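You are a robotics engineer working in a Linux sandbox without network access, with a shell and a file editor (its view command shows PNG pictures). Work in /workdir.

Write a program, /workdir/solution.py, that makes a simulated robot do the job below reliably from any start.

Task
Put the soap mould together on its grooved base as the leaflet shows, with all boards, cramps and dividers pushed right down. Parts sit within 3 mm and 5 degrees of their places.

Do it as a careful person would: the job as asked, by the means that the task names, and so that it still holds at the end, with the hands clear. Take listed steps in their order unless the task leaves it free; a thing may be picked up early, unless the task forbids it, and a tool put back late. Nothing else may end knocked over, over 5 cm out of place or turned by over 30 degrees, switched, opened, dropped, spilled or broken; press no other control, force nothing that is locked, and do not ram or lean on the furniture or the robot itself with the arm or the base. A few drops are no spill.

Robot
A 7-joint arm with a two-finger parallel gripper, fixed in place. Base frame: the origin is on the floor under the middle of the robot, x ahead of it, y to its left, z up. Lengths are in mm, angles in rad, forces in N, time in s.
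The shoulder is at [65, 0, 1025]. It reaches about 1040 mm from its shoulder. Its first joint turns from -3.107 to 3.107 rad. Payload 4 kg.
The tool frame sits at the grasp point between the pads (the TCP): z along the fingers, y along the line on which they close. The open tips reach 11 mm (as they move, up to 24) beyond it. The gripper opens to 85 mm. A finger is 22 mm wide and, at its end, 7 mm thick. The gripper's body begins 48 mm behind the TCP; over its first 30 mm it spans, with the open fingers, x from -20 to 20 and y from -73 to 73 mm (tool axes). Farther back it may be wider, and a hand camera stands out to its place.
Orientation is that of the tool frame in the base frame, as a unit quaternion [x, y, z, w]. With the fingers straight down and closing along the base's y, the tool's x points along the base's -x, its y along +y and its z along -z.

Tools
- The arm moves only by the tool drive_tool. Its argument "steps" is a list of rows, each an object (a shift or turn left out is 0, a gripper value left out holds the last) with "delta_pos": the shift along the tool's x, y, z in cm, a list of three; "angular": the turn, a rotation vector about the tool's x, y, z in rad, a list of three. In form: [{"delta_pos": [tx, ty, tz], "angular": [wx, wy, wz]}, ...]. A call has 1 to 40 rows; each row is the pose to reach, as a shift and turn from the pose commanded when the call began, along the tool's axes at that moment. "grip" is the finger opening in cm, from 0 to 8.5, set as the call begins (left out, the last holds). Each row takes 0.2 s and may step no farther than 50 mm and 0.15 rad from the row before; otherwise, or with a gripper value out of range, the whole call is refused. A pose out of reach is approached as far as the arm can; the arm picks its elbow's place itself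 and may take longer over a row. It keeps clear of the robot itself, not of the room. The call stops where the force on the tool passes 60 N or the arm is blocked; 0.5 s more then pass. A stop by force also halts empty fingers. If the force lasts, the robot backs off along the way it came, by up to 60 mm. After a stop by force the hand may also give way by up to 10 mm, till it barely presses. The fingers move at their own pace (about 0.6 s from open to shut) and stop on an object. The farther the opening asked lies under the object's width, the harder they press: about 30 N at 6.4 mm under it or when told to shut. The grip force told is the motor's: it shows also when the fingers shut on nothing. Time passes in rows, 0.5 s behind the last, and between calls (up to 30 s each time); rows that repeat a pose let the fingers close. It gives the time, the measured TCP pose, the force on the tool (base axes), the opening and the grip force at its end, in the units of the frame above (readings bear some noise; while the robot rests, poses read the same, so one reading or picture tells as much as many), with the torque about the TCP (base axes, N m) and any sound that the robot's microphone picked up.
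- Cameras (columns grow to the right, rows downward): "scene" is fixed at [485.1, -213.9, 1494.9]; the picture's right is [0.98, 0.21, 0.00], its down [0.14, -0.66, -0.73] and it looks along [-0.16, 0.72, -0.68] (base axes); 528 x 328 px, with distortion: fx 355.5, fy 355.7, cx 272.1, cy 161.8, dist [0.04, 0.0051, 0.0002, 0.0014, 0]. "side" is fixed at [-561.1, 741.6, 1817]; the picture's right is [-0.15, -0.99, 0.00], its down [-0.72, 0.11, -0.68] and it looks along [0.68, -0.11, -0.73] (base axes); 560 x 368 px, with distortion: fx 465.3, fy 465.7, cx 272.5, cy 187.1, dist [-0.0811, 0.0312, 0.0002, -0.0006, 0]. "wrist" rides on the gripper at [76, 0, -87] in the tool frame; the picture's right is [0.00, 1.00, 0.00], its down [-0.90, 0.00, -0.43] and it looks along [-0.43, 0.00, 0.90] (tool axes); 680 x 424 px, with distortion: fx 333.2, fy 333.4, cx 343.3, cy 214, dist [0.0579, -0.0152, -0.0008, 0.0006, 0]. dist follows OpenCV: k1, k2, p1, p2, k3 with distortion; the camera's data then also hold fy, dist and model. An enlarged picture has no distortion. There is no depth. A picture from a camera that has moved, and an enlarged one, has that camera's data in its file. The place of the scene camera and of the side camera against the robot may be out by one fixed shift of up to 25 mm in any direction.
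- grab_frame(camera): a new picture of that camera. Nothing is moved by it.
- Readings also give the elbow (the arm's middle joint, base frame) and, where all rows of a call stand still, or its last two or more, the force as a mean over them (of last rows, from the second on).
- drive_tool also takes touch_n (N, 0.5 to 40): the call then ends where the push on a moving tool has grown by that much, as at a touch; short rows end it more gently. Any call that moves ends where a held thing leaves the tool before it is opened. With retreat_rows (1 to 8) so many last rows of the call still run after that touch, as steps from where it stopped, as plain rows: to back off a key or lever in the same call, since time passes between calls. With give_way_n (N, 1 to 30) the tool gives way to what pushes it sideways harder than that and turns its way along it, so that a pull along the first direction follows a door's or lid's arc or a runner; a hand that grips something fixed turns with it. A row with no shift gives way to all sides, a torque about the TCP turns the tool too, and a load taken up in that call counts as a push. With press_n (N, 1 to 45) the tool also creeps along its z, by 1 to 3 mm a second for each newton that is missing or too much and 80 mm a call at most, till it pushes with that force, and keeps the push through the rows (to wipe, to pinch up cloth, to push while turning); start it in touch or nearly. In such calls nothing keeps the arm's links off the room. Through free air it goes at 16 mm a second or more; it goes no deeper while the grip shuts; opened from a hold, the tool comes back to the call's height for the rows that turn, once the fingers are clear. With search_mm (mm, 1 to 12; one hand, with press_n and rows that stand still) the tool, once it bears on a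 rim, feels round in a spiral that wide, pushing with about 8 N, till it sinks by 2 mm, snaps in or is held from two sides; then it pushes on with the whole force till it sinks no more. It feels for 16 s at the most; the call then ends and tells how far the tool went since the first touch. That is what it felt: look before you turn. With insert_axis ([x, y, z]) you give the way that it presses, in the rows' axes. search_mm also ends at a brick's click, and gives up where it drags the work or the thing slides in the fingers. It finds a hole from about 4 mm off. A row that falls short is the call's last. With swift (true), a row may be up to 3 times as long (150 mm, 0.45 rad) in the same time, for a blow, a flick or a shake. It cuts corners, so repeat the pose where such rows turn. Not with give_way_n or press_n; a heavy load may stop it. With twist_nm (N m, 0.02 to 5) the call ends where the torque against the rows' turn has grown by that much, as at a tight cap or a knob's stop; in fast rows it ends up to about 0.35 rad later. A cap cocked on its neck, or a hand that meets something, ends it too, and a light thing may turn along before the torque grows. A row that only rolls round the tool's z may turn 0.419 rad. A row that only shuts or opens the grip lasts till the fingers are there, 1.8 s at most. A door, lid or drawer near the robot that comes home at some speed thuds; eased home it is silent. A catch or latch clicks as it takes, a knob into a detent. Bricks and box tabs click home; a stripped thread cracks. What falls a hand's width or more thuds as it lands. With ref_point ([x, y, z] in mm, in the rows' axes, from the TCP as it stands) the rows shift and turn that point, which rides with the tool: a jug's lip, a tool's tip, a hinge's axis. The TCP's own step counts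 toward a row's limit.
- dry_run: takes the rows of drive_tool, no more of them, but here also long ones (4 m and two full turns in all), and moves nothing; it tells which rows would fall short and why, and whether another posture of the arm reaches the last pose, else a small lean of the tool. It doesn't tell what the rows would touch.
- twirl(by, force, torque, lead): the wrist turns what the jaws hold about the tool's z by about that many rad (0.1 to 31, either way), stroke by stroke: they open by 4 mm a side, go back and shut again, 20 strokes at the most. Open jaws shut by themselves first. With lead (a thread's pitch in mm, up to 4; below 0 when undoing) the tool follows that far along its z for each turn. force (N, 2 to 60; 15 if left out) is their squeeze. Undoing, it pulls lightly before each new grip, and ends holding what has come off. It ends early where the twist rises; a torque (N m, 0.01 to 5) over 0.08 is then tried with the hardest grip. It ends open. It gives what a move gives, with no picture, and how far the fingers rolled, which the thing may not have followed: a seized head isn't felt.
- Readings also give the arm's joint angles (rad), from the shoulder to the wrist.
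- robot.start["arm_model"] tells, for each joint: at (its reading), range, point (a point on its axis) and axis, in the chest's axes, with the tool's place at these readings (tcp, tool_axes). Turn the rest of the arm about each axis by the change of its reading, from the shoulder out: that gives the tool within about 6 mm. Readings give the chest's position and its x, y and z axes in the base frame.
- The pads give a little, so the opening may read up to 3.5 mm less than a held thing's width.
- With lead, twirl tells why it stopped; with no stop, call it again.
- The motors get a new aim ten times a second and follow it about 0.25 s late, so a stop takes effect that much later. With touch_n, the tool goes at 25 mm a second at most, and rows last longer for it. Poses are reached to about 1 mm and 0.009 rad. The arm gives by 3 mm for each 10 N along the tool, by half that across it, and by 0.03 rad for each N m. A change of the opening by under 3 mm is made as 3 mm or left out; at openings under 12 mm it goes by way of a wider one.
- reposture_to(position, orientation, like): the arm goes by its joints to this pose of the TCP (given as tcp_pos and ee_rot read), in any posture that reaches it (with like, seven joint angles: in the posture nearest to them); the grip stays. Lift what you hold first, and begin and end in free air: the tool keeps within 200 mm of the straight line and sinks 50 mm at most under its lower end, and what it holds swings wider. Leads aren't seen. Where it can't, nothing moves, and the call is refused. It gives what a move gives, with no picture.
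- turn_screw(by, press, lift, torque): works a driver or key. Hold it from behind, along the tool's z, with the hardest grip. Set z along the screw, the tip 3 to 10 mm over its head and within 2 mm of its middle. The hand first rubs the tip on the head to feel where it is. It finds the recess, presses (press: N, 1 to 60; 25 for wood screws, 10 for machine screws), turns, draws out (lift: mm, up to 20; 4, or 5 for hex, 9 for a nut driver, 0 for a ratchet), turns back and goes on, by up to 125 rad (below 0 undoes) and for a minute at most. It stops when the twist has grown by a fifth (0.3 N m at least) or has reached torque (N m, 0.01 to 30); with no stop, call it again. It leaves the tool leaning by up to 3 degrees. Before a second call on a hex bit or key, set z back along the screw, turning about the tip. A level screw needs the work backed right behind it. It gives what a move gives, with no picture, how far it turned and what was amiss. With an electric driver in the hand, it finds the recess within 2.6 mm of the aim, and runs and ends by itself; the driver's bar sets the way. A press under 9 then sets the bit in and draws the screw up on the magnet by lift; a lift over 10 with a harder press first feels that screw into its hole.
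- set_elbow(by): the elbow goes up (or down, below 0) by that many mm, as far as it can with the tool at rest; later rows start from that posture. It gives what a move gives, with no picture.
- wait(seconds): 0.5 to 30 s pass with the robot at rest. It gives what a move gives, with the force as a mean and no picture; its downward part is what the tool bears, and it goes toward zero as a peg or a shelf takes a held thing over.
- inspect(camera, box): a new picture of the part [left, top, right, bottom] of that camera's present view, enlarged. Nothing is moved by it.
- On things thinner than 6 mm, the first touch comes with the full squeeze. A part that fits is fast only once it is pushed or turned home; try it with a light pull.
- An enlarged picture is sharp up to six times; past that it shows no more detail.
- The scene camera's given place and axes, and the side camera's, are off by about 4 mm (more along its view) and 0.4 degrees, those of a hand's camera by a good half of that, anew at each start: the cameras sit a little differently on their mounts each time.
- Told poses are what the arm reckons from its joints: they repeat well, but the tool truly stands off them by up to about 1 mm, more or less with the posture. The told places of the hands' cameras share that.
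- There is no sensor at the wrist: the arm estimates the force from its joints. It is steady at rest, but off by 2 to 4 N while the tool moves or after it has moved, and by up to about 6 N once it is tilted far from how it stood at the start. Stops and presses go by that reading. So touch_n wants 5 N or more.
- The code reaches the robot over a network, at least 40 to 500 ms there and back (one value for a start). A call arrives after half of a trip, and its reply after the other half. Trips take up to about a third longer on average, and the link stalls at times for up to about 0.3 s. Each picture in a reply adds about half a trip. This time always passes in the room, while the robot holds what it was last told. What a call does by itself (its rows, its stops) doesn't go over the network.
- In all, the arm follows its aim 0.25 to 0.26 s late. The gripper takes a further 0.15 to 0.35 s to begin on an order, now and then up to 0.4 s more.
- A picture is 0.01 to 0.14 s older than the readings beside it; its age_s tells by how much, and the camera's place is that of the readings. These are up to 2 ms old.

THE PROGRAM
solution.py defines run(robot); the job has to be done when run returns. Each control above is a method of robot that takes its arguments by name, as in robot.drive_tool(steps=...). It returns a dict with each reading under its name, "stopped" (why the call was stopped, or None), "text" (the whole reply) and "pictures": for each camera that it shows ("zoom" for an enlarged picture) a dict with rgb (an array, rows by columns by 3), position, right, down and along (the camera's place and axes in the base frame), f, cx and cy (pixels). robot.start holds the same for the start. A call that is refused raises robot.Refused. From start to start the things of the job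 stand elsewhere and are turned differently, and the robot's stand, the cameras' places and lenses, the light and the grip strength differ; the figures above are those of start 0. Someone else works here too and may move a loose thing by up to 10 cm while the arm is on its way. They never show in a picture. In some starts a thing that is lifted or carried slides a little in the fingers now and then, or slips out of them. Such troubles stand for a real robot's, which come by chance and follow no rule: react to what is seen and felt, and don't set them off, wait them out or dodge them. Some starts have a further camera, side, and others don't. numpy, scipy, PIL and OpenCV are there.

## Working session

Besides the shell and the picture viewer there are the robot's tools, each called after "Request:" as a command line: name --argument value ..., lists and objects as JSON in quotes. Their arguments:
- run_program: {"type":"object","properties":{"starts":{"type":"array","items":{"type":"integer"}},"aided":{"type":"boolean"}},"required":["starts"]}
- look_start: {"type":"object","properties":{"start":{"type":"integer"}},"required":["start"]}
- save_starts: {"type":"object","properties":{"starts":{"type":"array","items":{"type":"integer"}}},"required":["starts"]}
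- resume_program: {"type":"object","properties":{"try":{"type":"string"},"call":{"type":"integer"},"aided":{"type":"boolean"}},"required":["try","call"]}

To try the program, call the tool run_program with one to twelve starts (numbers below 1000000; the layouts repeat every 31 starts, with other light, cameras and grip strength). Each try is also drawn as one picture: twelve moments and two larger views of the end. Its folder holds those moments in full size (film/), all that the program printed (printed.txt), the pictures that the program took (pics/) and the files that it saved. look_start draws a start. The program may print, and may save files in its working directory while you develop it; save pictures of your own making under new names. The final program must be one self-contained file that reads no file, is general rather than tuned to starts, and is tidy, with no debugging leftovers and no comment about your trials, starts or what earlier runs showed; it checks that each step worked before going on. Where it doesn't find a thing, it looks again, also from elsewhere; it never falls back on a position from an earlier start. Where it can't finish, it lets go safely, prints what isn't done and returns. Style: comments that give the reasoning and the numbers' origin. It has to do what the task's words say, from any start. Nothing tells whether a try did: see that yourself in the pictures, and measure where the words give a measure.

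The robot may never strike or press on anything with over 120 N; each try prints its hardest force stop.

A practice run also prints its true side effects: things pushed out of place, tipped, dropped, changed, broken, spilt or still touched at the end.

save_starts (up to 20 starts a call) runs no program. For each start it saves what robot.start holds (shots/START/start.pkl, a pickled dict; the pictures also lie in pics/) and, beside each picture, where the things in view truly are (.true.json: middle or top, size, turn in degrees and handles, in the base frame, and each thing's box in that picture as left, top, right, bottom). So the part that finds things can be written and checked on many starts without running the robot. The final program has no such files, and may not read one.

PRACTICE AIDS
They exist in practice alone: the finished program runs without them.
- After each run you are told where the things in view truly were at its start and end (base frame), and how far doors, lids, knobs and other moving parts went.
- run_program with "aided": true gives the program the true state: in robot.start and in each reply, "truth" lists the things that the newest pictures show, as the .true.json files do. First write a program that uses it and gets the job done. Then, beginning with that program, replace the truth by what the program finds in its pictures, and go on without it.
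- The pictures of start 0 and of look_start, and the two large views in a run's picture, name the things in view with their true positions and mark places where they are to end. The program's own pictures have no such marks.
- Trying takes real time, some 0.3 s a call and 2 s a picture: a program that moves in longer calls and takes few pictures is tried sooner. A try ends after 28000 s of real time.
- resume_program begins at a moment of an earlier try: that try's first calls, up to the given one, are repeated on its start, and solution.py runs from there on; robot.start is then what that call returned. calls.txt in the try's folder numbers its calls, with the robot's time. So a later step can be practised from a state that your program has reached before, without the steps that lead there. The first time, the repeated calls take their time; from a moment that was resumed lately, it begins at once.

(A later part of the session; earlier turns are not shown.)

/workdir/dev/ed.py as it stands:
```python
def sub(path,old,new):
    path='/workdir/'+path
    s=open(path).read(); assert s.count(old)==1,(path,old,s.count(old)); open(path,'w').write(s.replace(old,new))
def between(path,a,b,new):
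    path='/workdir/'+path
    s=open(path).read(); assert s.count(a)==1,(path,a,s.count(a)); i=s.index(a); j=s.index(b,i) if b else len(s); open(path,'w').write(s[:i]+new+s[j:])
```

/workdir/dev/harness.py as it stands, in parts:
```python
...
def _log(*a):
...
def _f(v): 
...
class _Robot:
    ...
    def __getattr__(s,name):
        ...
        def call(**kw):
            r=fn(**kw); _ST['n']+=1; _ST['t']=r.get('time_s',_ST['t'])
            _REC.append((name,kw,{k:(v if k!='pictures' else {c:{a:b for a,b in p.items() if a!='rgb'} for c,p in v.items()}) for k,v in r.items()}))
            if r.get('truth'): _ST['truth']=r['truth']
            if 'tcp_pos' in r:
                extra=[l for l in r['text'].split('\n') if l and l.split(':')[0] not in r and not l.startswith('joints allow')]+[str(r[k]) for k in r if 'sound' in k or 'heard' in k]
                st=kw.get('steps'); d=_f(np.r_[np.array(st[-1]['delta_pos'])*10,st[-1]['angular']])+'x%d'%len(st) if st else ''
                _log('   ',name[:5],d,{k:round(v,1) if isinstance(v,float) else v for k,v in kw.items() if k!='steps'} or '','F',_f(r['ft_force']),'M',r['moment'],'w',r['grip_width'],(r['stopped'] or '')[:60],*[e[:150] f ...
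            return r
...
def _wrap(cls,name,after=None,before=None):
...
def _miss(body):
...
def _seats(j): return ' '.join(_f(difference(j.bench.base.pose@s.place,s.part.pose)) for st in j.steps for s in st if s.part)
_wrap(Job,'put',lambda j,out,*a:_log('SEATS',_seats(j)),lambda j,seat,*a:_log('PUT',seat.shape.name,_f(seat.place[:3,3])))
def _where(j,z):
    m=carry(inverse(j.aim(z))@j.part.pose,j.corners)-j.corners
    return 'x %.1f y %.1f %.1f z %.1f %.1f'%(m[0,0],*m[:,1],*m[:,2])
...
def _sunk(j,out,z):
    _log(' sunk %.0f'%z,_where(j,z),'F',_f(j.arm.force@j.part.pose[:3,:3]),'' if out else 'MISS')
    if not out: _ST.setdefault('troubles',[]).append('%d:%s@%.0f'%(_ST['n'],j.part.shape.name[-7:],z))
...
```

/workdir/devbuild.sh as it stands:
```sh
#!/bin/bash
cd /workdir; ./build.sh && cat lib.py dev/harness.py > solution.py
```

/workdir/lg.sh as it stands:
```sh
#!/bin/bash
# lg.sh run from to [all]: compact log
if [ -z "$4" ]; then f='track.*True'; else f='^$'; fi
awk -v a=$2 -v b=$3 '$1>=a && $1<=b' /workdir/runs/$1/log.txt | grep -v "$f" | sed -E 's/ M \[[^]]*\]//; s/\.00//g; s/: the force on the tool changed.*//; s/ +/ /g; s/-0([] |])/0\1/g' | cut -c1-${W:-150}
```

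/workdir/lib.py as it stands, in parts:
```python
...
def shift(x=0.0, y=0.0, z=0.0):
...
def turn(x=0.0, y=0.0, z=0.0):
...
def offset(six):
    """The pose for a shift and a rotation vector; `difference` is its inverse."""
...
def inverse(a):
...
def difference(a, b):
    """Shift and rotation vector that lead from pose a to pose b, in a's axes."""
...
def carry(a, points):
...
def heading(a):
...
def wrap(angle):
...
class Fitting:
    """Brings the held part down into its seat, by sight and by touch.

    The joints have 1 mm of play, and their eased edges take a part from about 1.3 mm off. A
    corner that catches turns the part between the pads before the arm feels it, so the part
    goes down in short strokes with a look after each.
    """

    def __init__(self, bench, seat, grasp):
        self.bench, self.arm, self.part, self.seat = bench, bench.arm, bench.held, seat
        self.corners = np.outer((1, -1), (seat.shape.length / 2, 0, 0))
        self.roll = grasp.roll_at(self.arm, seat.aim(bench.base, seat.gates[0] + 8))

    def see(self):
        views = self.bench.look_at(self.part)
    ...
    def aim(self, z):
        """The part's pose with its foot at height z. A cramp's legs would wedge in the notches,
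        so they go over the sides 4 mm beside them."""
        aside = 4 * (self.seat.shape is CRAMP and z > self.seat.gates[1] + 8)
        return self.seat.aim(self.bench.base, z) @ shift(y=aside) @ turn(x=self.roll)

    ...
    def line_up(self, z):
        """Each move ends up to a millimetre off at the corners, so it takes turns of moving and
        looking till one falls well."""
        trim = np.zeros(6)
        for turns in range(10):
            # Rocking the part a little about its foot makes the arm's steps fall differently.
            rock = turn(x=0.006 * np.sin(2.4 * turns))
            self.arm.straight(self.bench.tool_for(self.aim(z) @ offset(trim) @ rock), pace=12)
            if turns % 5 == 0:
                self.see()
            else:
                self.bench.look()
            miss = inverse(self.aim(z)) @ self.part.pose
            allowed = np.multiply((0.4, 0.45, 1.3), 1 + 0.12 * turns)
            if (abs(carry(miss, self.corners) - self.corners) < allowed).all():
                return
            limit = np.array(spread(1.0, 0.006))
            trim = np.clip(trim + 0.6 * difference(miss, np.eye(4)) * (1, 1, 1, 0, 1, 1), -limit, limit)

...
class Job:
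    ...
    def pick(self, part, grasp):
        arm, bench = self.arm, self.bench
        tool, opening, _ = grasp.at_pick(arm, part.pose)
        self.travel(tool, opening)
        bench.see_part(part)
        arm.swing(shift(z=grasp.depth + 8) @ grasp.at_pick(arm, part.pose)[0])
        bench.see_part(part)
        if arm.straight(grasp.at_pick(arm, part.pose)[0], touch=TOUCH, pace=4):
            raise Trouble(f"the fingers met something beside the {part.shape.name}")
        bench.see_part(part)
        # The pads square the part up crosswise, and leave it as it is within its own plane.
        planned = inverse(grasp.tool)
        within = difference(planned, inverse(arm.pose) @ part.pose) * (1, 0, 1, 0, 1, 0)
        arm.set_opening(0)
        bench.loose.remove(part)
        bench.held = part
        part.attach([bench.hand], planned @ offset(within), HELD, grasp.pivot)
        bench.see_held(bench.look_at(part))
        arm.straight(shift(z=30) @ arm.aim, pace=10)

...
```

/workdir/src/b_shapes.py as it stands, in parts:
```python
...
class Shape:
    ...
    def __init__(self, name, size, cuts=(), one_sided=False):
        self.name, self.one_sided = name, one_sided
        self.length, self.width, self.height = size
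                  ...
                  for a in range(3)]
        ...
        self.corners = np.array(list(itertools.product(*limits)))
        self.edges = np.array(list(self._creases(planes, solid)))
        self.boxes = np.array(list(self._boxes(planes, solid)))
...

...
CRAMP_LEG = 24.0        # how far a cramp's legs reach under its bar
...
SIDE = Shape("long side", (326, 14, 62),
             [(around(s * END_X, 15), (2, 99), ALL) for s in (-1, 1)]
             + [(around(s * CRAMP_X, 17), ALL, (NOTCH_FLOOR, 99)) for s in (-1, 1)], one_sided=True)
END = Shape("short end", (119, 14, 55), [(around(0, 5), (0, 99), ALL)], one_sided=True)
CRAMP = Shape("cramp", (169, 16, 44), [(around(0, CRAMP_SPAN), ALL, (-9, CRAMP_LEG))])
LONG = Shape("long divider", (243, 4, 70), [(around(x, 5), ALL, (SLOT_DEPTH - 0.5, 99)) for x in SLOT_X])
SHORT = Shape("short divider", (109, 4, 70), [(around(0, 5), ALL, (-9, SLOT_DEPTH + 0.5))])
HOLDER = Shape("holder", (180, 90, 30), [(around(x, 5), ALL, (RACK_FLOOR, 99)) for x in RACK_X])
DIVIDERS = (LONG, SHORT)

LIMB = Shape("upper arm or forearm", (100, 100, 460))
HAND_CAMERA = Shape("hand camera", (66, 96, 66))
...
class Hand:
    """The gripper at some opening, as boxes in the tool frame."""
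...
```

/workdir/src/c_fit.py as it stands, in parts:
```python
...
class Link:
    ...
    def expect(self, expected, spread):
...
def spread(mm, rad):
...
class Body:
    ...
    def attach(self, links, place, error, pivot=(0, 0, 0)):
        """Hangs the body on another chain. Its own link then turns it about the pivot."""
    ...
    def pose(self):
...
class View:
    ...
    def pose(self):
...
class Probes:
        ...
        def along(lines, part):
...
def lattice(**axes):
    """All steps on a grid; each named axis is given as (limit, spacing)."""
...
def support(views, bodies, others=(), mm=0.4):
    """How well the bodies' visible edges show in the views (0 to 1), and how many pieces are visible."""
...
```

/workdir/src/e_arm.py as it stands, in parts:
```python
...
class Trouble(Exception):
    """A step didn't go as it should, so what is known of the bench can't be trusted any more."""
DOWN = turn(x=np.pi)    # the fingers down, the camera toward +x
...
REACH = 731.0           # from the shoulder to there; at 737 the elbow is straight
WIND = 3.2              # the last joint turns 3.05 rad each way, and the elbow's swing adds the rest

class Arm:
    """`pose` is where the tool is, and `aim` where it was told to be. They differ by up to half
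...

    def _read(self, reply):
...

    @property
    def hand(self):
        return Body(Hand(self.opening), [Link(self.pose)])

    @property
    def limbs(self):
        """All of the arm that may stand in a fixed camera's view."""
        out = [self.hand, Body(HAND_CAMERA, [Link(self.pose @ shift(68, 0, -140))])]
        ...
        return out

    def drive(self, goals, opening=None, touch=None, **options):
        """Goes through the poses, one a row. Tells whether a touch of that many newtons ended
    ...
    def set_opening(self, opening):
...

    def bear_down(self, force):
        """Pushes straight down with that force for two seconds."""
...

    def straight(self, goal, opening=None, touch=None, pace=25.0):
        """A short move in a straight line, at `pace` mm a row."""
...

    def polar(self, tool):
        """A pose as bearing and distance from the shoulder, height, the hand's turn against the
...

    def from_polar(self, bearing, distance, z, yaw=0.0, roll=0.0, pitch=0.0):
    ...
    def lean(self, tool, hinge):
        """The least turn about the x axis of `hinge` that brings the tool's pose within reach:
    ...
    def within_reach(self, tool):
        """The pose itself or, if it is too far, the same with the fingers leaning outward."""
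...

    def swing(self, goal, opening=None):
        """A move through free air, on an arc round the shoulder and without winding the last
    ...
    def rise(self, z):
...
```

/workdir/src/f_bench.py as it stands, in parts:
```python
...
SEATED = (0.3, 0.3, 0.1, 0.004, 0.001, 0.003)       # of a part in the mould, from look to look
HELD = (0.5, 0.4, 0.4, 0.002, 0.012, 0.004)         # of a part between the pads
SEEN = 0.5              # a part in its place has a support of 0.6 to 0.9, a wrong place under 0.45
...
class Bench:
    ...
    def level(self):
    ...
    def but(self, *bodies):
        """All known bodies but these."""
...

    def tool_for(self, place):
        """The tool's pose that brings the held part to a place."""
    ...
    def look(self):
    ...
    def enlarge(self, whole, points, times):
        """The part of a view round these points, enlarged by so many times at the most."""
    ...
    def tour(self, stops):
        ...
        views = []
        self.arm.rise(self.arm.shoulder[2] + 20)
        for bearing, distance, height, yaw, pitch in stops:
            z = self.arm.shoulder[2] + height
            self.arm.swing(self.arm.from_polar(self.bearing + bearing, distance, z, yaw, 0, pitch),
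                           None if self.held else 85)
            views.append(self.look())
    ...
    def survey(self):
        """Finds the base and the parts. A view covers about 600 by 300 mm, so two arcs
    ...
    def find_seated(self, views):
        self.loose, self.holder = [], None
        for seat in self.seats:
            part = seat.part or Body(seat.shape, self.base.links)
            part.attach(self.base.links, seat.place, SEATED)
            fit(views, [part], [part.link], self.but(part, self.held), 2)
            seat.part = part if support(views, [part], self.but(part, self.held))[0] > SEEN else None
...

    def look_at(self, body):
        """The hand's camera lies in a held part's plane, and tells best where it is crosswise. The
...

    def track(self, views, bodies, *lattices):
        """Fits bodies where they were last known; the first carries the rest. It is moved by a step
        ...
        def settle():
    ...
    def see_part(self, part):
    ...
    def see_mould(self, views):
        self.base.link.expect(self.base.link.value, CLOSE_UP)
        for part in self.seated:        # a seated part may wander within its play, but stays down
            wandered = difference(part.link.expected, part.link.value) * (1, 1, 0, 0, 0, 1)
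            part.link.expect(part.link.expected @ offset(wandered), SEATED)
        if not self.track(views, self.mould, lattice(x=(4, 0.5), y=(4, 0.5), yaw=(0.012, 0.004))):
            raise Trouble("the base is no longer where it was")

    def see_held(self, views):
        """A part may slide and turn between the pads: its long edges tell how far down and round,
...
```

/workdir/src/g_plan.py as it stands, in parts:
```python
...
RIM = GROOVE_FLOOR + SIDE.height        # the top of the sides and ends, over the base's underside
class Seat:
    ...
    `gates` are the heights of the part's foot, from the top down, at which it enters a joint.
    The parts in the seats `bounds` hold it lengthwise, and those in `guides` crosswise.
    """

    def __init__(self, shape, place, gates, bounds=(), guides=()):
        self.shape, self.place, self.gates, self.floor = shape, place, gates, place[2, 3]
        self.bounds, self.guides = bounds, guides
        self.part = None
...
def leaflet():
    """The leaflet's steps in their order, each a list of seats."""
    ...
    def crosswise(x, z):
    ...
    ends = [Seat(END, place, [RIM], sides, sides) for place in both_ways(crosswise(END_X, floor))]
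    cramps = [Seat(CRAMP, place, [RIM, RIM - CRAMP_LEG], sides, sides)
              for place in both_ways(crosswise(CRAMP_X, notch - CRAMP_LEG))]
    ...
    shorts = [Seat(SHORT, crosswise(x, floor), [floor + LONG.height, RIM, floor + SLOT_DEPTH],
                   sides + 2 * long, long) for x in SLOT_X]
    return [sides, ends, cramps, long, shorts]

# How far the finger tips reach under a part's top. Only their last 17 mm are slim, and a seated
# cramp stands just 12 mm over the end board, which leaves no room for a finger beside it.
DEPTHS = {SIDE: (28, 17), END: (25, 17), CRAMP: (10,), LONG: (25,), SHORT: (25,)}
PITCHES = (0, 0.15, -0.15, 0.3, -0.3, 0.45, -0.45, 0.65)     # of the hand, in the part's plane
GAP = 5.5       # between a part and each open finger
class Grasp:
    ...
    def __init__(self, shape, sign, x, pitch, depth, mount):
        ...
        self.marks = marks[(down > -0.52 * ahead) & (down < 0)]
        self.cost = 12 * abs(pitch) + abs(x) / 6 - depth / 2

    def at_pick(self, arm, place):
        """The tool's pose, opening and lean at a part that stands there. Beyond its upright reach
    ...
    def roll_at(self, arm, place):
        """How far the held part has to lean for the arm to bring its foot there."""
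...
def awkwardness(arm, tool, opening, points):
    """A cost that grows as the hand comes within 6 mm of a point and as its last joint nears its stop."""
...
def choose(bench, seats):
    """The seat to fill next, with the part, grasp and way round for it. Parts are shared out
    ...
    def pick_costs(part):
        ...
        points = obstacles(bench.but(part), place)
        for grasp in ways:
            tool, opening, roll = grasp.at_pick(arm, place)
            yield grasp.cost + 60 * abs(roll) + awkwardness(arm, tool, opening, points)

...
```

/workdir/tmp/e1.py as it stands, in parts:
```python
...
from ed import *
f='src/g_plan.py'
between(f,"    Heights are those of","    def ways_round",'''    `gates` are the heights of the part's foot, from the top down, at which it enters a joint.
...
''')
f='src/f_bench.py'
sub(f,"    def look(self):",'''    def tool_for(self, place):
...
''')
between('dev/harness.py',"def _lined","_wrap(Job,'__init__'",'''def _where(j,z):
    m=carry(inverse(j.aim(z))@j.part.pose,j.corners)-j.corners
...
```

```bash
cd /workdir && cat > dev/jumps.py <<'E'
# things that moved far from the hand
import pickle,glob,sys,numpy as np
for f in sorted(glob.glob('runs/%s*/rec.pkl'%sys.argv[1])):
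    try: start,REC,_=pickle.load(open(f,'rb'))
    except Exception: continue
    known=[(t['name'],np.array(t['centre'])) for t in start.get('truth',[]) if 'centre' in t]; names={k[0] for k in known}; out=[]; tcp=None
    for n,(name,kw,r) in enumerate(REC,1):
        if 'tcp_pos' in r: tcp=np.array(r['tcp_pos'])
        for t in r.get('truth') or []:
            if 'centre' not in t: continue
            c=np.array(t['centre']); d=[np.linalg.norm(c-k[1]) for k in known if k[0]==t['name']]
            if d and min(d)>12 and tcp is not None and np.linalg.norm(c-tcp)>110: out.append((n,t['name'][-8:],int(min(d))))
            if not d or min(d)>3: known.append((t['name'],c))
    if out: print(f.split('/')[1],out[:4])
E
python3 dev/jumps.py 0; ./lg.sh 024_start5 88 125 | cut -c1-110 | grep -v "drive.*x[0-9]* {'grip': 8"
```

```text
019_start23 [(393, 'oap cube', 90), (393, 'oap cube', 89)]
023_start0 [(272, 'ould end', 46), (273, 'ould end', 377), (275, 'ould end', 172), (277, 'ould end', 169)]
023_start14 [(183, 'en cramp', 37), (338, 'uld side', 25), (338, 'ould end', 14), (338, 'uld side', 24)]
023_start2 [(373, 'uld side', 30), (373, 'ould end', 19), (373, 'uld side', 29), (373, 'ould end', 20)]
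023_start23 [(250, 'uld side', 12), (250, 'ould end', 12), (250, 'uld side', 15), (250, 'ould end', 13)]
023_start5 [(323, 'uld side', 84), (323, 'ould end', 83), (323, 'en cramp', 84), (323, 'uld side', 84)]
024_start16 [(250, 'oap cube', 90), (250, 'oap cube', 89), (377, 'ould end', 30), (377, ' divider', 50)]
024_start2 [(335, 'oap cube', 172)]
024_start23 [(247, 'oap cube', 90), (247, 'oap cube', 89), (387, 'ould end', 40), (387, 'ould end', 40)]
024_start5 [(281, 'oap cube', 90), (281, 'oap cube', 89), (497, 'ould end', 13)]
 89 153.6 SEATS [0.04 0.15 0.06|0 0 0] [-0.27 0.15 -0.02|-1 -1 1]
 89 153.6 PICK short end [104.7 598.5 737.2] x 0 pitch 0 depth 25 roll 0
 90 160.6 drive [-474.76 251.77 4.16|-8 9 -2938]x25 {'grip': 2.5} F [1.3 -1.0 -0.5] w 25.2 
 91 161.7 drive [3.06 -6.76 0|0 0 -41]x2 {'grip': 2.5} F [1.2 -0.7 -0.4] w 25.2 
 93 164.1 drive [-0.49 -0.49 97.87|1 0 -2]x6 F [-0.6 -0.4 1.1] w 25.2 
 95 167.0 drive [-0.75 0.39 33.27|0 -1 1]x9 {'touch_n': 10.0} F [0.0 -0.4 1.1] w 25.2 
 97 169.5 drive [0 0 0|0 0 0]x4 {'grip': 0.0} F [-0.1 -0.5 1.3] w 14.0 
 100 171.9 drive [0 -0.02 -30|0 0 0]x4 F [-0.2 -1.5 -1.1] w 0.0 stopped in row 4: the held thing left the tool
 100 171.9 TROUBLE the arm stopped (stopped in row 4: the held thing left the tool; the commanded pose is now 
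 101 174.5 drive [0.23 0.39 -224|0 0 0]x9 F [-1.2 0.0 -1.1] w 0.0 
 117 198.3 SURVEY level 736.6 mount [0.20 0.31 -3.27|4 -3 -3] [('base', [531.0, 376.0, 737.0], -51), ('long di
 117 198.3 PICK short end [103.8 600.4 736.7] x 0 pitch 0 depth 25 roll 0
 118 207.2 drive [-109.65 26.62 117.42|119 -434 -528]x9 {'grip': 2.5} F [0.0 0.1 0.6] w 24.8 
 120 209.6 drive [-0.49 0 98.19|0 0 0]x6 F [-0.8 -0.4 0.3] w 24.8 
 122 212.6 drive [-0.31 0.40 32.88|0 0 1]x9 {'touch_n': 10.0} F [-0.7 -0.7 0.4] w 24.8 
 124 214.9 drive [0 0 0|0 0 0]x4 {'grip': 0.0} F [-0.3 -0.7 0.8] w 14.0 
```

```bash
cd /workdir && python3 - <<'E'
import sys; sys.path.insert(0,'dev')
from ed import *
p='src/e_arm.py'
between(p,'    def swing(self, goal, opening=None):',None,'''    def arc(self, start, goal):
        """The rows from one pose to another, round the shoulder and without winding the last
        joint through its stop."""
        first, last = self.polar(start), self.polar(goal)
        first[3] = self.joints[6] + wrap(first[3] - self.joints[6])
        nearest = first[3] + wrap(last[3] - first[3])
        if abs(nearest) < max(WIND, abs(first[3]) + 0.01):
            last[3] = nearest

        def path(shares):
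            return [self.within_reach(self.from_polar(*first + (last - first) * s)) for s in shares]

        marks = path(np.linspace(0, 1, 11))
        legs = np.array([difference(a, b) for a, b in zip(marks, marks[1:])]).reshape(-1, 2, 3)
        # A row may make 50 mm and 0.15 rad; the first and last two are shorter, for a soft ride.
        count = int(np.ceil(10 * (np.linalg.norm(legs, axis=2) / (44, 0.125)).max())) + 2
        speeds = np.minimum(3, np.minimum(np.arange(count) + 1, count - np.arange(count)))
        return path(np.cumsum(speeds) / speeds.sum())

    def swing(self, *goals, opening=None, lead=()):
        """A move through free air by way of the goals, after the rows `lead`."""
        rows, batch = list(lead), []
        for goal in goals:
            rows += self.arc(rows[-1] if rows else self.pose, goal)
        for row in rows:
            if len(batch) == 39 or batch and np.linalg.norm(difference(self.aim, batch[-1])[3:]) > 2.9:
                self.drive(batch, opening)
                batch = []
            batch.append(row)
        self.drive(batch + batch[-1:], opening)
        # The aim is only reckoned, so it is kept from drifting off.
        limit = np.array(spread(0.6, 0.005))
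        self.aim = self.pose @ offset(np.clip(difference(self.pose, self.aim), -limit, limit))

    def raise_elbow(self):
        """Once the elbow has swung aside, it doesn't come back by itself."""
        if abs(self.joints[2]) > 0.8:
            self._read(self.robot.set_elbow(by=150))


''')
between(p,'    def straight(self, goal','    def polar','''    def line(self, goal, pace):
        """The rows of a short move in a straight line, at `pace` mm a row."""
        step = difference(self.aim, goal)
        rows = max(np.linalg.norm(step[:3]) / pace, np.linalg.norm(step[3:]) / 0.08, 1)
        count = min(int(np.ceil(rows)), 40)
        return [self.aim @ offset(step * (i + 1) / count) for i in range(count)]

    def straight(self, goal, pace, touch=None):
        return self.drive(self.line(goal, pace), touch=touch)

    def ease_off(self):
        """Takes the push off the tool, so that it doesn't spring ahead as the fingers open."""
        if self.lag > 1.5:
            self.straight(shift(z=self.lag) @ self.aim, 5)

''')
sub(p,'''    @property
    def hand(self):''','''    @property
    def lag(self):
        """How far the tool is held up: the arm gives by about 0.75 mm for each newton."""
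        return self.pose[2, 3] - self.aim[2, 3]

    @property
    def hand(self):''')

p='src/f_bench.py'
sub(p,'''        self.arm.rise(self.arm.shoulder[2] + 20)
        for bearing, distance, height, yaw, pitch in stops:
            z = self.arm.shoulder[2] + height
            self.arm.swing(self.arm.from_polar(self.bearing + bearing, distance, z, yaw, 0, pitch),
                           None if self.held else 85)''','''        for bearing, distance, height, yaw, pitch in stops:
            z = self.arm.shoulder[2] + height
            self.arm.swing(self.arm.from_polar(self.bearing + bearing, distance, z, yaw, 0, pitch),
                           opening=None if self.held else 85)''')
sub(p,'''    def see_held(self, views):''','''    def see_seated(self, views, seat):
        """How far each end of the part in a seat stands proud."""
        part = seat.part
        part.link.spread = np.array(PROUD)
        self.track(views, [part] + self.but(part, self.holder, *self.loose), lattice(z=(12, 0.5), pitch=(0.05, 0.005)))
        if support(views, [part], self.but(part))[0] < SEEN - 0.1:
            raise Trouble(f"the {part.shape.name} is not in its place")
        return carry(inverse(self.base.pose) @ part.pose, part.shape.feet)[:, 2] - seat.floor

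    def see_held(self, views):''')
sub(p,'''HELD = (''','''PROUD = (0.3, 0.3, 1.5, 0.004, 0.012, 0.003)        # of the same, if it may not be right down
HELD = (''')
sub(p,'''        for part in self.seated:        # a seated part may wander within its play, but stays down
            wandered = difference(part.link.expected, part.link.value) * (1, 1, 0, 0, 0, 1)
            part.link.expect(part.link.expected @ offset(wandered), SEATED)
''','''        for seat in self.seats:
            if seat.part:
                self.settle(seat, seat.part)
''')
sub(p,'''    def tool_for(self, place):''','''    def settle(self, seat, part):
        """Takes a part to be right down in a seat, wherever it has wandered within its play."""
        wandered = difference(self.base.pose @ seat.place, part.pose) * (1, 1, 0, 0, 0, 1)
        part.attach(self.base.links, seat.place @ offset(wandered), SEATED)
        seat.part = part

    def tool_for(self, place):''')
sub('src/b_shapes.py','''        self.edges = np.array(list(self._creases''','''        self.feet = np.outer((1, -1), (self.length / 2, 0, 0))
        self.edges = np.array(list(self._creases''')
sub('src/b_shapes.py','''DIVIDERS = (LONG, SHORT)
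''','''DIVIDERS = (LONG, SHORT)
TIGHT = (CRAMP, LONG, SHORT)    # these drag in their joints with 5 to 20 N, both in and out
''')

p='src/g_plan.py'
sub(p,'''    The parts in the seats `bounds` hold it lengthwise, and those in `guides` crosswise.
    """

    def __init__(self, shape, place, gates, bounds=(), guides=()):
        self.shape, self.place, self.gates, self.floor = shape, place, gates, place[2, 3]
''','''    The parts in the seats `bounds` hold it lengthwise, and those in `guides` crosswise. The fingers
    let go `early` by so many mm where they would otherwise meet another part.
    """

    def __init__(self, shape, place, gates, bounds=(), guides=(), early=0.0):
        self.shape, self.place, self.gates, self.floor = shape, place, gates, place[2, 3]
        self.release = self.floor + early
''')
sub(p,'[RIM, RIM - CRAMP_LEG], sides, sides)','[RIM, RIM - CRAMP_LEG], sides, sides, early=3.5)')
sub(p,'sides + 2 * long, long) for x','sides + 2 * long, long, early=27) for x')
sub(p,'''# How far the finger tips reach under a part's top. Only their last 17 mm are slim, and a seated
# cramp stands just 12 mm over the end board, which leaves no room for a finger beside it.
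DEPTHS = {SIDE: (28, 17), END: (25, 17), CRAMP: (10,), LONG: (25,), SHORT: (25,)}''','''# How far the finger tips reach under a part's top. Only their last 17 mm are slim, and a cramp
# is let go with its top just 16 mm over the end board, which leaves no room for a finger beside it.
DEPTHS = {SIDE: (30, 17), END: (28, 17), CRAMP: (15,), LONG: (28,), SHORT: (25,)}''')
sub(p,'abs(x) / 6 - depth / 2','abs(x) / (2 if shape in TIGHT else 6) - depth / 2')
sub(p,'''        for grasp in ways:
            yield (400 * abs(grasp.roll_at(arm, over))
                   + awkwardness(arm, place @ grasp.tool,''','''        low = place @ shift(z=seat.release + 2 - seat.floor)
        for grasp in ways:
            yield (400 * abs(grasp.roll_at(arm, over))
                   + awkwardness(arm, low @ grasp.tool,''')
E
cat > src/h_job.py <<'E'
# ---------------------------------------------------------------------------------------------
# The job
# ---------------------------------------------------------------------------------------------

HEADROOM = 40.0     # mm between what travels and what stands; a held part may sag by 25 of them
HOVER = 3.0         # mm; a part's foot over a gate while it is lined up
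TOUCH = 10.0        # N; well over the error in the arm's force
PUSH = 25.0         # N; the most that one stroke may add
PRESS = 45.0        # N; the stiffest fits need that much
RIGHT_DOWN = 1.8    # mm; the task allows 3, and heights are seen to about 1


class Fitting:
    """Brings the held part down into its seat, by sight and by touch.

    The joints have 1 mm of play, and their eased edges take a part from about 1.3 mm off. A
    corner that catches turns the part between the pads before the arm feels it, so the part
    passes each gate in a short stroke with a look behind it.
    """

    def __init__(self, bench, seat, grasp):
        self.bench, self.arm, self.part, self.seat = bench, bench.arm, bench.held, seat
        self.roll = grasp.roll_at(self.arm, seat.aim(bench.base, seat.gates[0] + 8))

    def see(self):
        views = self.bench.look_at(self.part)
        self.bench.see_held(views)
        self.bench.see_mould(views)

    def aim(self, z):
        """The part's pose with its foot at height z. A cramp's legs would wedge in the notches,
        so they go over the sides 4 mm beside them."""
        aside = 4 * (self.seat.shape is CRAMP and z > self.seat.gates[1] + 8)
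        return self.seat.aim(self.bench.base, z) @ shift(y=aside) @ turn(x=self.roll)

    def heights(self):
        return carry(inverse(self.bench.base.pose) @ self.part.pose, self.part.shape.feet)[:, 2]

    def line_up(self, z):
        """Each move ends up to a millimetre off at the corners, so it takes turns of moving and
        looking till one falls well. The drag of a joint bends the arm aside by a millimetre more,
        so a part that drags is lined up with the push kept on."""
        feet, trim, limit = self.part.shape.feet, np.zeros(6), np.array(spread(1.0, 0.006))
        bend = self.arm.aim @ inverse(self.arm.pose) if self.arm.lag > 1.5 else np.eye(4)
        for turns in range(10):
            miss = inverse(self.aim(z)) @ self.part.pose
            if (abs(carry(miss, feet) - feet) < np.multiply((0.35, 0.4, 1.2), 1 + 0.13 * turns)).all():
                return
            if turns:
                trim = np.clip(trim + 0.6 * difference(miss, np.eye(4)) * (1, 1, 1, 0, 1, 1), -limit, limit)
            # Rocking the part a little about its foot makes the arm's steps fall differently.
            rock = turn(x=0.006 * np.sin(2.4 * turns))
            self.arm.straight(bend @ self.bench.tool_for(self.aim(z) @ offset(trim) @ rock), 12)
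            if turns % 5 == 0:
                self.see()
            else:
                self.bench.look()

    def stroke(self, z):
        """Straight down, just as the part is lined up."""
        self.arm.straight(shift(z=z - self.heights().mean()) @ self.arm.aim, 4, PUSH)

    def sink(self, z):
        """Tells whether the part got down to height z. One that drags is held up by a share of
        each stroke, and so gets more of them, as long as it stays level."""
        for _ in range(4 if self.part.shape in DIVIDERS else 1):
            self.stroke(z)
            self.see()
            if self.heights().max() < z + 2.5 or np.ptp(self.heights()) > 3.5:
                break
        return self.heights().max() < z + 4

    def pass_gate(self, gate):
        z = gate + HOVER
        if gate < self.seat.gates[0]:
            self.sink(z)
            z = self.heights().mean()
        for _ in range(5):
            self.line_up(z)
            if self.part.shape is CRAMP and gate < RIM:
                # There is no way back: out of the notches, a cramp would take the sides along.
                return self.stroke(self.seat.release)
            if self.sink(max(gate - 8, self.seat.release)):
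                return
            # Lifting frees a corner that has caught.
            self.arm.straight(shift(z=self.arm.lag + 2) @ self.arm.aim, 4)
            z = gate + HOVER
        raise Trouble(f"the {self.part.shape.name} doesn't go down")

    def insert(self):
        self.see()
        for gate in self.seat.gates:
            if self.heights().max() > gate - 4:
                self.pass_gate(gate)
        if self.seat.release < self.seat.gates[-1] - 8:
            self.stroke(self.seat.release - 2)


class Job:
    def __init__(self, robot):
        self.arm = Arm(robot)
        self.steps = leaflet()
        self.bench = Bench(self.arm, sum(self.steps, []))

    def travel(self, goal, opening=None):
        """Draws the hand up slowly out of where it is, and goes over all things to the goal."""
        arm, bench = self.arm, self.bench
        lead = arm.line(shift(z=30) @ arm.aim, 10.5)
        points = [(0, 0, Hand(0).tip)]
        if bench.held:
            points = carry(inverse(arm.pose) @ bench.held.pose, bench.held.shape.corners)
        hang = max(tool[2, 3] - carry(tool, points)[:, 2].min() for tool in arm.arc(lead[-1], goal))
        z = max(carry(body.pose, body.shape.corners)[:, 2].max() for body in bench.but(bench.held))
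        ends = [shift(z=max(z + HEADROOM + hang - tool[2, 3], 0)) @ tool for tool in (lead[-1], goal)]
        if opening is None:
            arm.swing(*ends, goal, lead=lead)
        else:
            arm.swing(ends[0], lead=lead)
            arm.raise_elbow()
            arm.swing(ends[1], goal, opening=opening)

    def pick(self, part, grasp):
        arm, bench = self.arm, self.bench
        tool, opening, _ = grasp.at_pick(arm, part.pose)
        self.travel(shift(z=100) @ tool, opening)
        bench.see_part(part)
        arm.swing(shift(z=grasp.depth + 8) @ grasp.at_pick(arm, part.pose)[0])
        bench.see_part(part)
        if arm.straight(grasp.at_pick(arm, part.pose)[0], 4, TOUCH):
            raise Trouble(f"the fingers met something beside the {part.shape.name}")
        bench.see_part(part)
        # The pads square the part up crosswise, and leave it as it is within its own plane.
        planned = inverse(grasp.tool)
        within = difference(planned, inverse(arm.pose) @ part.pose) * (1, 0, 1, 0, 1, 0)
        arm.set_opening(0)
        bench.loose.remove(part)
        bench.held = part
        part.attach([bench.hand], planned @ offset(within), HELD, grasp.pivot)
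        bench.see_held(bench.look_at(part))

    def put(self, seat, grasp):
        arm, bench, part = self.arm, self.bench, self.bench.held
        fitting = Fitting(bench, seat, grasp)
        self.travel(bench.tool_for(fitting.aim(seat.gates[0] + HEADROOM)))
        fitting.insert()
        arm.ease_off()
        bench.look()
        top = carry(part.pose, (0, 0, part.shape.height))
        bench.held = None
        bench.settle(seat, part)
        arm.set_opening(part.shape.width + 2 * GAP)
        if part.shape in TIGHT:
            self.press(part, top)
        arm.swing(shift(z=90) @ arm.pose, lead=arm.line(shift(z=30) @ arm.aim, 10.5))

    def press(self, part, top):
        """Pushes a part right down with the tips of the shut fingers, set aslant on a point of its top."""
        arm = self.arm
        down = shift(*top[:2], part.pose[2, 3] + part.shape.height)
        yaw = heading(arm.pose) - 0.5 * np.sign(arm.joints[6])
        tool, over = down @ turn(z=yaw) @ DOWN @ shift(z=-Hand(0).tip), shift(z=top[2] - down[2, 3] + 10)
        roll = arm.lean(over @ tool, over @ down @ turn(z=arm.polar(tool)[0] + np.pi / 2))[1]
        tool = inverse(over) @ roll @ over @ tool
        if arm.pose[2, 3] < (over @ tool)[2, 3]:
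            arm.straight(shift(z=(over @ tool)[2, 3] - arm.pose[2, 3] + 5) @ arm.aim, 10)
        arm.swing(over @ tool, opening=0)
        arm.straight(tool, 5)
        arm.bear_down(PRESS)
        arm.straight(shift(z=40) @ arm.aim, 10)

    def inspect(self, seats):
        """Sees that the parts in these seats are right down, and presses any that isn't."""
        bench = self.bench
        for _ in range(2 + len(seats)):
            views = bench.look_at(*[seat.part for seat in seats])
            bench.see_mould(views)
            proud = {seat: bench.see_seated(views, seat) for seat in seats}
            seat = max(seats, key=lambda seat: proud[seat].max())
            if proud[seat].max() < RIGHT_DOWN:
                return
            part, ends = seat.part, proud[seat]
            toward = 0.7 * np.clip((ends[0] - ends[1]) / ends.max(), -1, 1)
            top = carry(part.pose, (toward * part.shape.length / 2, 0, part.shape.height))
            bench.settle(seat, part)
            self.press(part, top)
        raise Trouble(f"the {part.shape.name} doesn't stay down")

    def assemble(self):
        self.bench.survey()
        for step in self.steps:
            while seats := [seat for seat in step if not seat.part]:
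                if not self.bench.held:
                    self.seat, part, self.grasp, self.seat.place = choose(self.bench, seats)
                    self.pick(part, self.grasp)
                self.put(self.seat, self.grasp)
                self.inspect([self.seat])
        self.inspect(self.bench.seats)

    def work(self):
        for _ in range(4):
            try:
                self.assemble()
                break
            except Trouble:
                if self.bench.held and (self.arm.opening < 1 or self.bench.held.pose[2, 3] < self.bench.level + 92):
                    self.arm.ease_off()
                    self.arm.set_opening(self.arm.opening + 2 * GAP)
                    self.bench.held = None
                self.arm.swing(shift(z=150) @ self.arm.pose, lead=self.arm.line(shift(z=30) @ self.arm.aim, 10.5))


def run(robot):
    Job(robot).work()
E
python3 - <<'E'
import sys; sys.path.insert(0,'/workdir/dev')
from ed import *
p='src/f_bench.py'
between(p,'    def look_at(self, body):','    def track','''    def look_at(self, *bodies):
        """The hand's camera lies in a held part's plane, and tells best where it is crosswise. The
        fixed camera sees it from aside, with its height and pitch."""
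        wrist = self.look()
        corners = np.concatenate([carry(body.pose, body.shape.corners) for body in bodies])
        return [wrist, self.enlarge(self.scene, corners + 12 * np.sign(corners - corners.mean(0)), 6)]

''')
p='dev/harness.py'
sub(p,"j.corners)-j.corners","j.part.shape.feet)-j.part.shape.feet")
sub(p,"lambda j,out,*a:_log('SEATS',_seats(j))","None")
sub(p,"""def _where""","""def _proud(b,out,views,seat):
    x,y=_miss(seat.part),_miss(b.base)
    _log(' proud',seat.shape.name,_f(out),'%.2f'%support(views,[seat.part],b.but(seat.part))[0],'truth-est %.1f'%(x-y)[2] if x is not None and y is not None else '')
    if out.max()>RIGHT_DOWN: _ST.setdefault('troubles',[]).append('%d:proud %s'%(_ST['n'],seat.shape.name[-7:]))
_wrap(Bench,'see_seated',_proud)
def _where""")
sub(p,"'' if out else 'MISS')","'lag %.1f'%j.arm.lag,'' if out else 'MISS')")
sub(p,"if k!='steps'}","if k not in('steps','insert_axis')}")
E
./lg.sh 024_start23 195 199; python3 dev/stroke.py 024_start23 195 199; python3 - <<'E'
import pickle
s,R,F=pickle.load(open('/workdir/runs/024_start23/rec.pkl','rb')); print(R[196][2]['text'][:900])
E
```

```text
 195 315.8 drive [0 0 22|0 0 0]x6 F [-0.9 0.2 8.4] w 0.0 
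 196 318.7 drive [0 0 0|0 0 0]x10 {'press_n': 40, 'insert_axis': [5.4468725205018935e-18, -1.0677517214264952e-16, 0.9999999999999998]} F [-7.8 -3.5 3
 197 320.7 drive [0.39 -0.42 -45|0 0 0]x5 F [1.5 1.1 -2.3] w 0.0 
 198 322.6 drive [-0.04 -0.49 -26.28|-8 -3 2]x5 F [0.8 1.0 -2.3] w 0.0 
195 cmd dz -22.0 meas dz -16.0 z 856.1 F [-0.9, 0.2, 8.4] g 15.4 
196 cmd dz 0.0 meas dz -2.6 z 853.5 F [-7.8, -3.5, 39.0] g 15.4 
197 cmd dz 45.0 meas dz 22.0 z 875.5 F [1.5, 1.1, -2.3] g 19.5 
198 cmd dz 26.3 meas dz 26.3 z 901.8 F [0.8, 1.0, -2.3] g 19.5 
time_s: 320.7
tcp_pos: [509.2, 264.2, 875.5]
ee_rot: [0.997, 0.072, 0.003, -0.001]
ft_force: [1.5, 1.1, -2.3]
moment: [-0.03, 0.22, 0.04]
grip_width: 0.0
gripper_force: 19.5
joint angles: [0.773, 0.675, 0.407, 1.51, -0.295, 1.012, -0.145]
elbow: [253.9, 180.9, 1352.0]
joints allow a turn about the tool's z of: [3.491, -4.189]
chest position: [-0.0, 0.0, 1024.8]
chest axes: [[1.0, 0.0, 0.0], [0.0, 1.0, 0.0], [0.0, 0.0, 1.0]]
```

```bash
cd /workdir && python3 - <<'E'
import sys; sys.path.insert(0,'dev')
from ed import *
between('src/e_arm.py','    def bear_down','    def line','')
p='src/h_job.py'
between(p,'    def press(self, part, top):','    def inspect','''    def press(self, part, top):
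        """Pushes a part right down with the tips of the shut fingers, set aslant on a point of its top."""
        arm, over = self.arm, shift(*top) @ shift(z=12)
        yaw = heading(arm.pose) - 0.5 * np.sign(arm.joints[6])
        tool = over @ turn(z=yaw) @ DOWN @ shift(z=-Hand(0).tip)
        tool = arm.lean(tool, over @ turn(z=arm.polar(tool)[0] + np.pi / 2))[1] @ tool
        if arm.pose[2, 3] < tool[2, 3]:
            arm.straight(shift(z=tool[2, 3] - arm.pose[2, 3]) @ arm.aim, 10)
        arm.swing(tool, opening=0)
        way = over[2, 3] - part.pose[2, 3] - part.shape.height
        arm.straight(shift(z=-way - GIVE * PRESS) @ arm.aim, 5, touch=40)
        arm.straight(shift(z=30) @ tool, 15)

''')
sub('src/e_arm.py','''        """How far the tool is held up: the arm gives by about 0.75 mm for each newton."""''','''        """How far the tool is held up by what it pushes on."""''')
sub('src/e_arm.py','''WIND = 3.2 ''','''GIVE = 0.75             # mm by which the tool lags its aim for each newton, as felt in pushes
WIND = 3.2 ''')
sub('src/h_job.py','''        if part.shape in TIGHT:
            self.press(part, top)
        arm.swing(shift(z=90) @ arm.pose, lead=arm.line(shift(z=30) @ arm.aim, 10.5))
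''','''        if part.shape in TIGHT:
            self.press(part, top)
        else:
            arm.straight(shift(z=70) @ arm.aim, 12)
''')
E
./devbuild.sh
```

```text
(no output)
```

Request:
run_program --starts '[23,2,7,11]' --aided true

```text
start 23: the program ran to its end; ended at 683 s after 465 calls; force stops 0; side effects: none; picture: runs/025_start23/film.png
truly, at the start (base frame, mm): grooved mould base middle [419.0, 379.0, 752.0], turned -53.0 degrees; long mould side middle [281.0, 546.0, 772.0], turned 39.0 degrees; short mould end middle [98.0, 593.0, 768.0], turned -49.0 degrees; dark wooden cramp middle [416.0, 142.0, 763.0], turned 42.0 degrees; long mould side middle [257.0, 626.0, 772.0], turned 38.0 degrees; short mould end middle [166.0, 738.0, 768.0], turned 10.0 degrees; dark wooden cramp middle [299.0, 214.0, 763.0], turned 43.0 degrees; long white divider middle [630.0, 171.0, 784.0], turned 36.0 degrees; short white divider middle [657.0, 134.0, 784.0], turned -54.0 degrees; short white divider middle [683.0, 98.0, 784.0], turned -54.0 degrees; short white divider middle [710.0, 62.0, 784.0], turned -54.0 degrees
truly, at the end (base frame, mm): grooved mould base middle [420.0, 379.0, 752.0], turned -53.0 degrees; long mould side middle [370.0, 342.0, 787.0], turned -53.0 degrees; short mould end middle [494.0, 282.0, 790.0], turned 127.0 degrees; dark wooden cramp middle [508.0, 262.0, 808.0], turned 127.0 degrees; long mould side middle [469.0, 417.0, 787.0], turned 127.0 degrees; short mould end middle [346.0, 478.0, 790.0], turned -53.0 degrees; dark wooden cramp middle [331.0, 497.0, 808.0], turned -53.0 degrees; long white divider middle [420.0, 380.0, 798.0], turned 127.0 degrees; short white divider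 middle [419.0, 380.0, 798.0], turned -53.0 degrees; short white divider middle [384.0, 427.0, 798.0], turned 127.0 degrees; short white divider middle [455.0, 333.0, 798.0], turned 127.0 degrees; leaflet middle [639.0, 615.0, 874.0], turned -60.0 degrees; divider holder middle [670.0, 117.0, 756.0], turned -54.0 degrees
real 806 s

start 2: the program ran to its end; ended at 489 s after 454 calls; force stops 0; side effects: none; picture: runs/025_start2/film.png
truly, at the start (base frame, mm): grooved mould base middle [473.0, 441.0, 753.0], turned -39.0 degrees; long mould side middle [291.0, 584.0, 773.0], turned 50.0 degrees; short mould end middle [210.0, 741.0, 770.0], turned 40.0 degrees; dark wooden cramp middle [471.0, 235.0, 764.0], turned 64.0 degrees; long mould side middle [283.0, 661.0, 773.0], turned 49.0 degrees; short mould end middle [132.0, 637.0, 770.0], turned 121.0 degrees; dark wooden cramp middle [280.0, 387.0, 764.0], turned 15.0 degrees; long white divider middle [639.0, 201.0, 785.0], turned 53.0 degrees; short white divider middle [675.0, 174.0, 785.0], turned -37.0 degrees; short white divider middle [711.0, 147.0, 785.0], turned -37.0 degrees; short white divider middle [747.0, 120.0, 785.0], turned -37.0 degrees; divider holder middle [693.0, 160.0, 757.0], turned -37.0 degrees; leaflet middle [650.0, 589.0, 875.0], turned -46.0 degrees
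truly, at the end (base frame, mm): grooved mould base middle [473.0, 441.0, 753.0], turned -39.0 degrees; long mould side middle [435.0, 393.0, 788.0], turned -39.0 degrees; short mould end middle [378.0, 519.0, 792.0], turned -39.0 degrees; dark wooden cramp middle [359.0, 534.0, 809.0], turned 141.0 degrees; long mould side middle [512.0, 490.0, 788.0], turned 141.0 degrees; short mould end middle [570.0, 365.0, 792.0], turned 141.0 degrees; dark wooden cramp middle [588.0, 350.0, 810.0], turned -39.0 degrees; long white divider middle [475.0, 441.0, 799.0], turned 141.0 degrees; short white divider middle [428.0, 478.0, 799.0], turned 141.0 degrees; short white divider middle [474.0, 441.0, 799.0], turned -39.0 degrees; short white divider middle [521.0, 405.0, 799.0], turned -39.0 degrees; leaflet middle [650.0, 589.0, 875.0], turned -46.0 degrees; divider holder middle [693.0, 161.0, 757.0], turned -37.0 degrees
real 598 s

start 7: the program ran to its end; ended at 369 s after 159 calls; force stops 0; side effects: none; picture: runs/025_start7/film.png
truly, at the start (base frame, mm): grooved mould base middle [454.0, 560.0, 742.0], turned 141.0 degrees; long mould side middle [253.0, 703.0, 762.0], turned 47.0 degrees; short mould end middle [14.0, 694.0, 758.0], turned 41.0 degrees; dark wooden cramp middle [383.0, 371.0, 753.0], turned 4.0 degrees; long mould side middle [223.0, 734.0, 762.0], turned 46.0 degrees; short mould end middle [137.0, 821.0, 758.0], turned -70.0 degrees; dark wooden cramp middle [261.0, 488.0, 753.0], turned -101.0 degrees; long white divider middle [559.0, 312.0, 774.0], turned 66.0 degrees; short white divider middle [600.0, 294.0, 774.0], turned -24.0 degrees; short white divider middle [641.0, 275.0, 774.0], turned -24.0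 degrees; short white divider middle [682.0, 256.0, 774.0], turned -24.0 degrees; divider holder middle [621.0, 284.0, 746.0], turned -24.0 degrees
truly, at the end (base frame, mm): grooved mould base middle [454.0, 560.0, 742.0], turned 141.0 degrees; long mould side middle [415.0, 512.0, 777.0], turned -39.0 degrees; short mould end middle [14.0, 694.0, 758.0], turned 41.0 degrees; dark wooden cramp middle [383.0, 371.0, 753.0], turned 4.0 degrees; long mould side middle [197.0, 755.0, 738.0], turned 46.0 degrees; short mould end middle [137.0, 821.0, 758.0], turned -70.0 degrees; dark wooden cramp middle [261.0, 488.0, 753.0], turned -101.0 degrees; long white divider middle [559.0, 312.0, 774.0], turned 66.0 degrees; short white divider middle [600.0, 294.0, 774.0], turned -24.0 degrees; short white divider middle [641.0, 275.0, 774.0], turned -24.0 degrees; short white divider middle [682.0, 256.0, 774.0], turned -24.0 degrees
real 349 s ['64:row 7: held thing left tool; commanded p', '96:no long side is to be seen', '127:no long side is to be seen', '158:no long side is to be seen']

start 11: the program ran to its end; ended at 470 s after 490 calls; force stops 0; side effects: none; picture: runs/025_start11/film.png
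truly, at the start (base frame, mm): grooved mould base middle [378.0, 500.0, 742.0], turned -34.0 degrees; long mould side middle [185.0, 611.0, 762.0], turned 49.0 degrees; short mould end middle [9.0, 621.0, 759.0], turned 106.0 degrees; dark wooden cramp middle [361.0, 302.0, 753.0], turned 57.0 degrees; long mould side middle [147.0, 625.0, 762.0], turned 49.0 degrees; short mould end middle [151.0, 787.0, 759.0], turned -89.0 degrees; dark wooden cramp middle [214.0, 416.0, 753.0], turned 49.0 degrees; long white divider middle [585.0, 328.0, 774.0], turned 43.0 degrees; short white divider middle [616.0, 295.0, 774.0], turned -47.0 degrees; short white divider middle [647.0, 262.0, 774.0], turned -47.0 degrees; short white divider middle [678.0, 230.0, 774.0], turned -47.0 degrees
truly, at the end (base frame, mm): grooved mould base middle [378.0, 501.0, 742.0], turned -34.0 degrees; long mould side middle [344.0, 450.0, 777.0], turned -34.0 degrees; short mould end middle [481.0, 433.0, 782.0], turned 146.0 degrees; dark wooden cramp middle [257.0, 583.0, 798.0], turned -34.0 degrees; long mould side middle [413.0, 553.0, 777.0], turned 146.0 degrees; short mould end middle [277.0, 570.0, 781.0], turned -34.0 degrees; dark wooden cramp middle [501.0, 420.0, 798.0], turned -34.0 degrees; long white divider middle [379.0, 501.0, 788.0], turned 146.0 degrees; short white divider middle [428.0, 469.0, 788.0], turned -34.0 degrees; short white divider middle [379.0, 501.0, 788.0], turned -34.0 degrees; short white divider middle [330.0, 534.0, 788.0], turned -34.0 degrees; divider holder middle [631.0, 279.0, 746.0], turned -47.0 degrees; leaflet middle [580.0, 760.0, 864.0], turned -34.0 degrees
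real 608 s ['325:divider@69']
```

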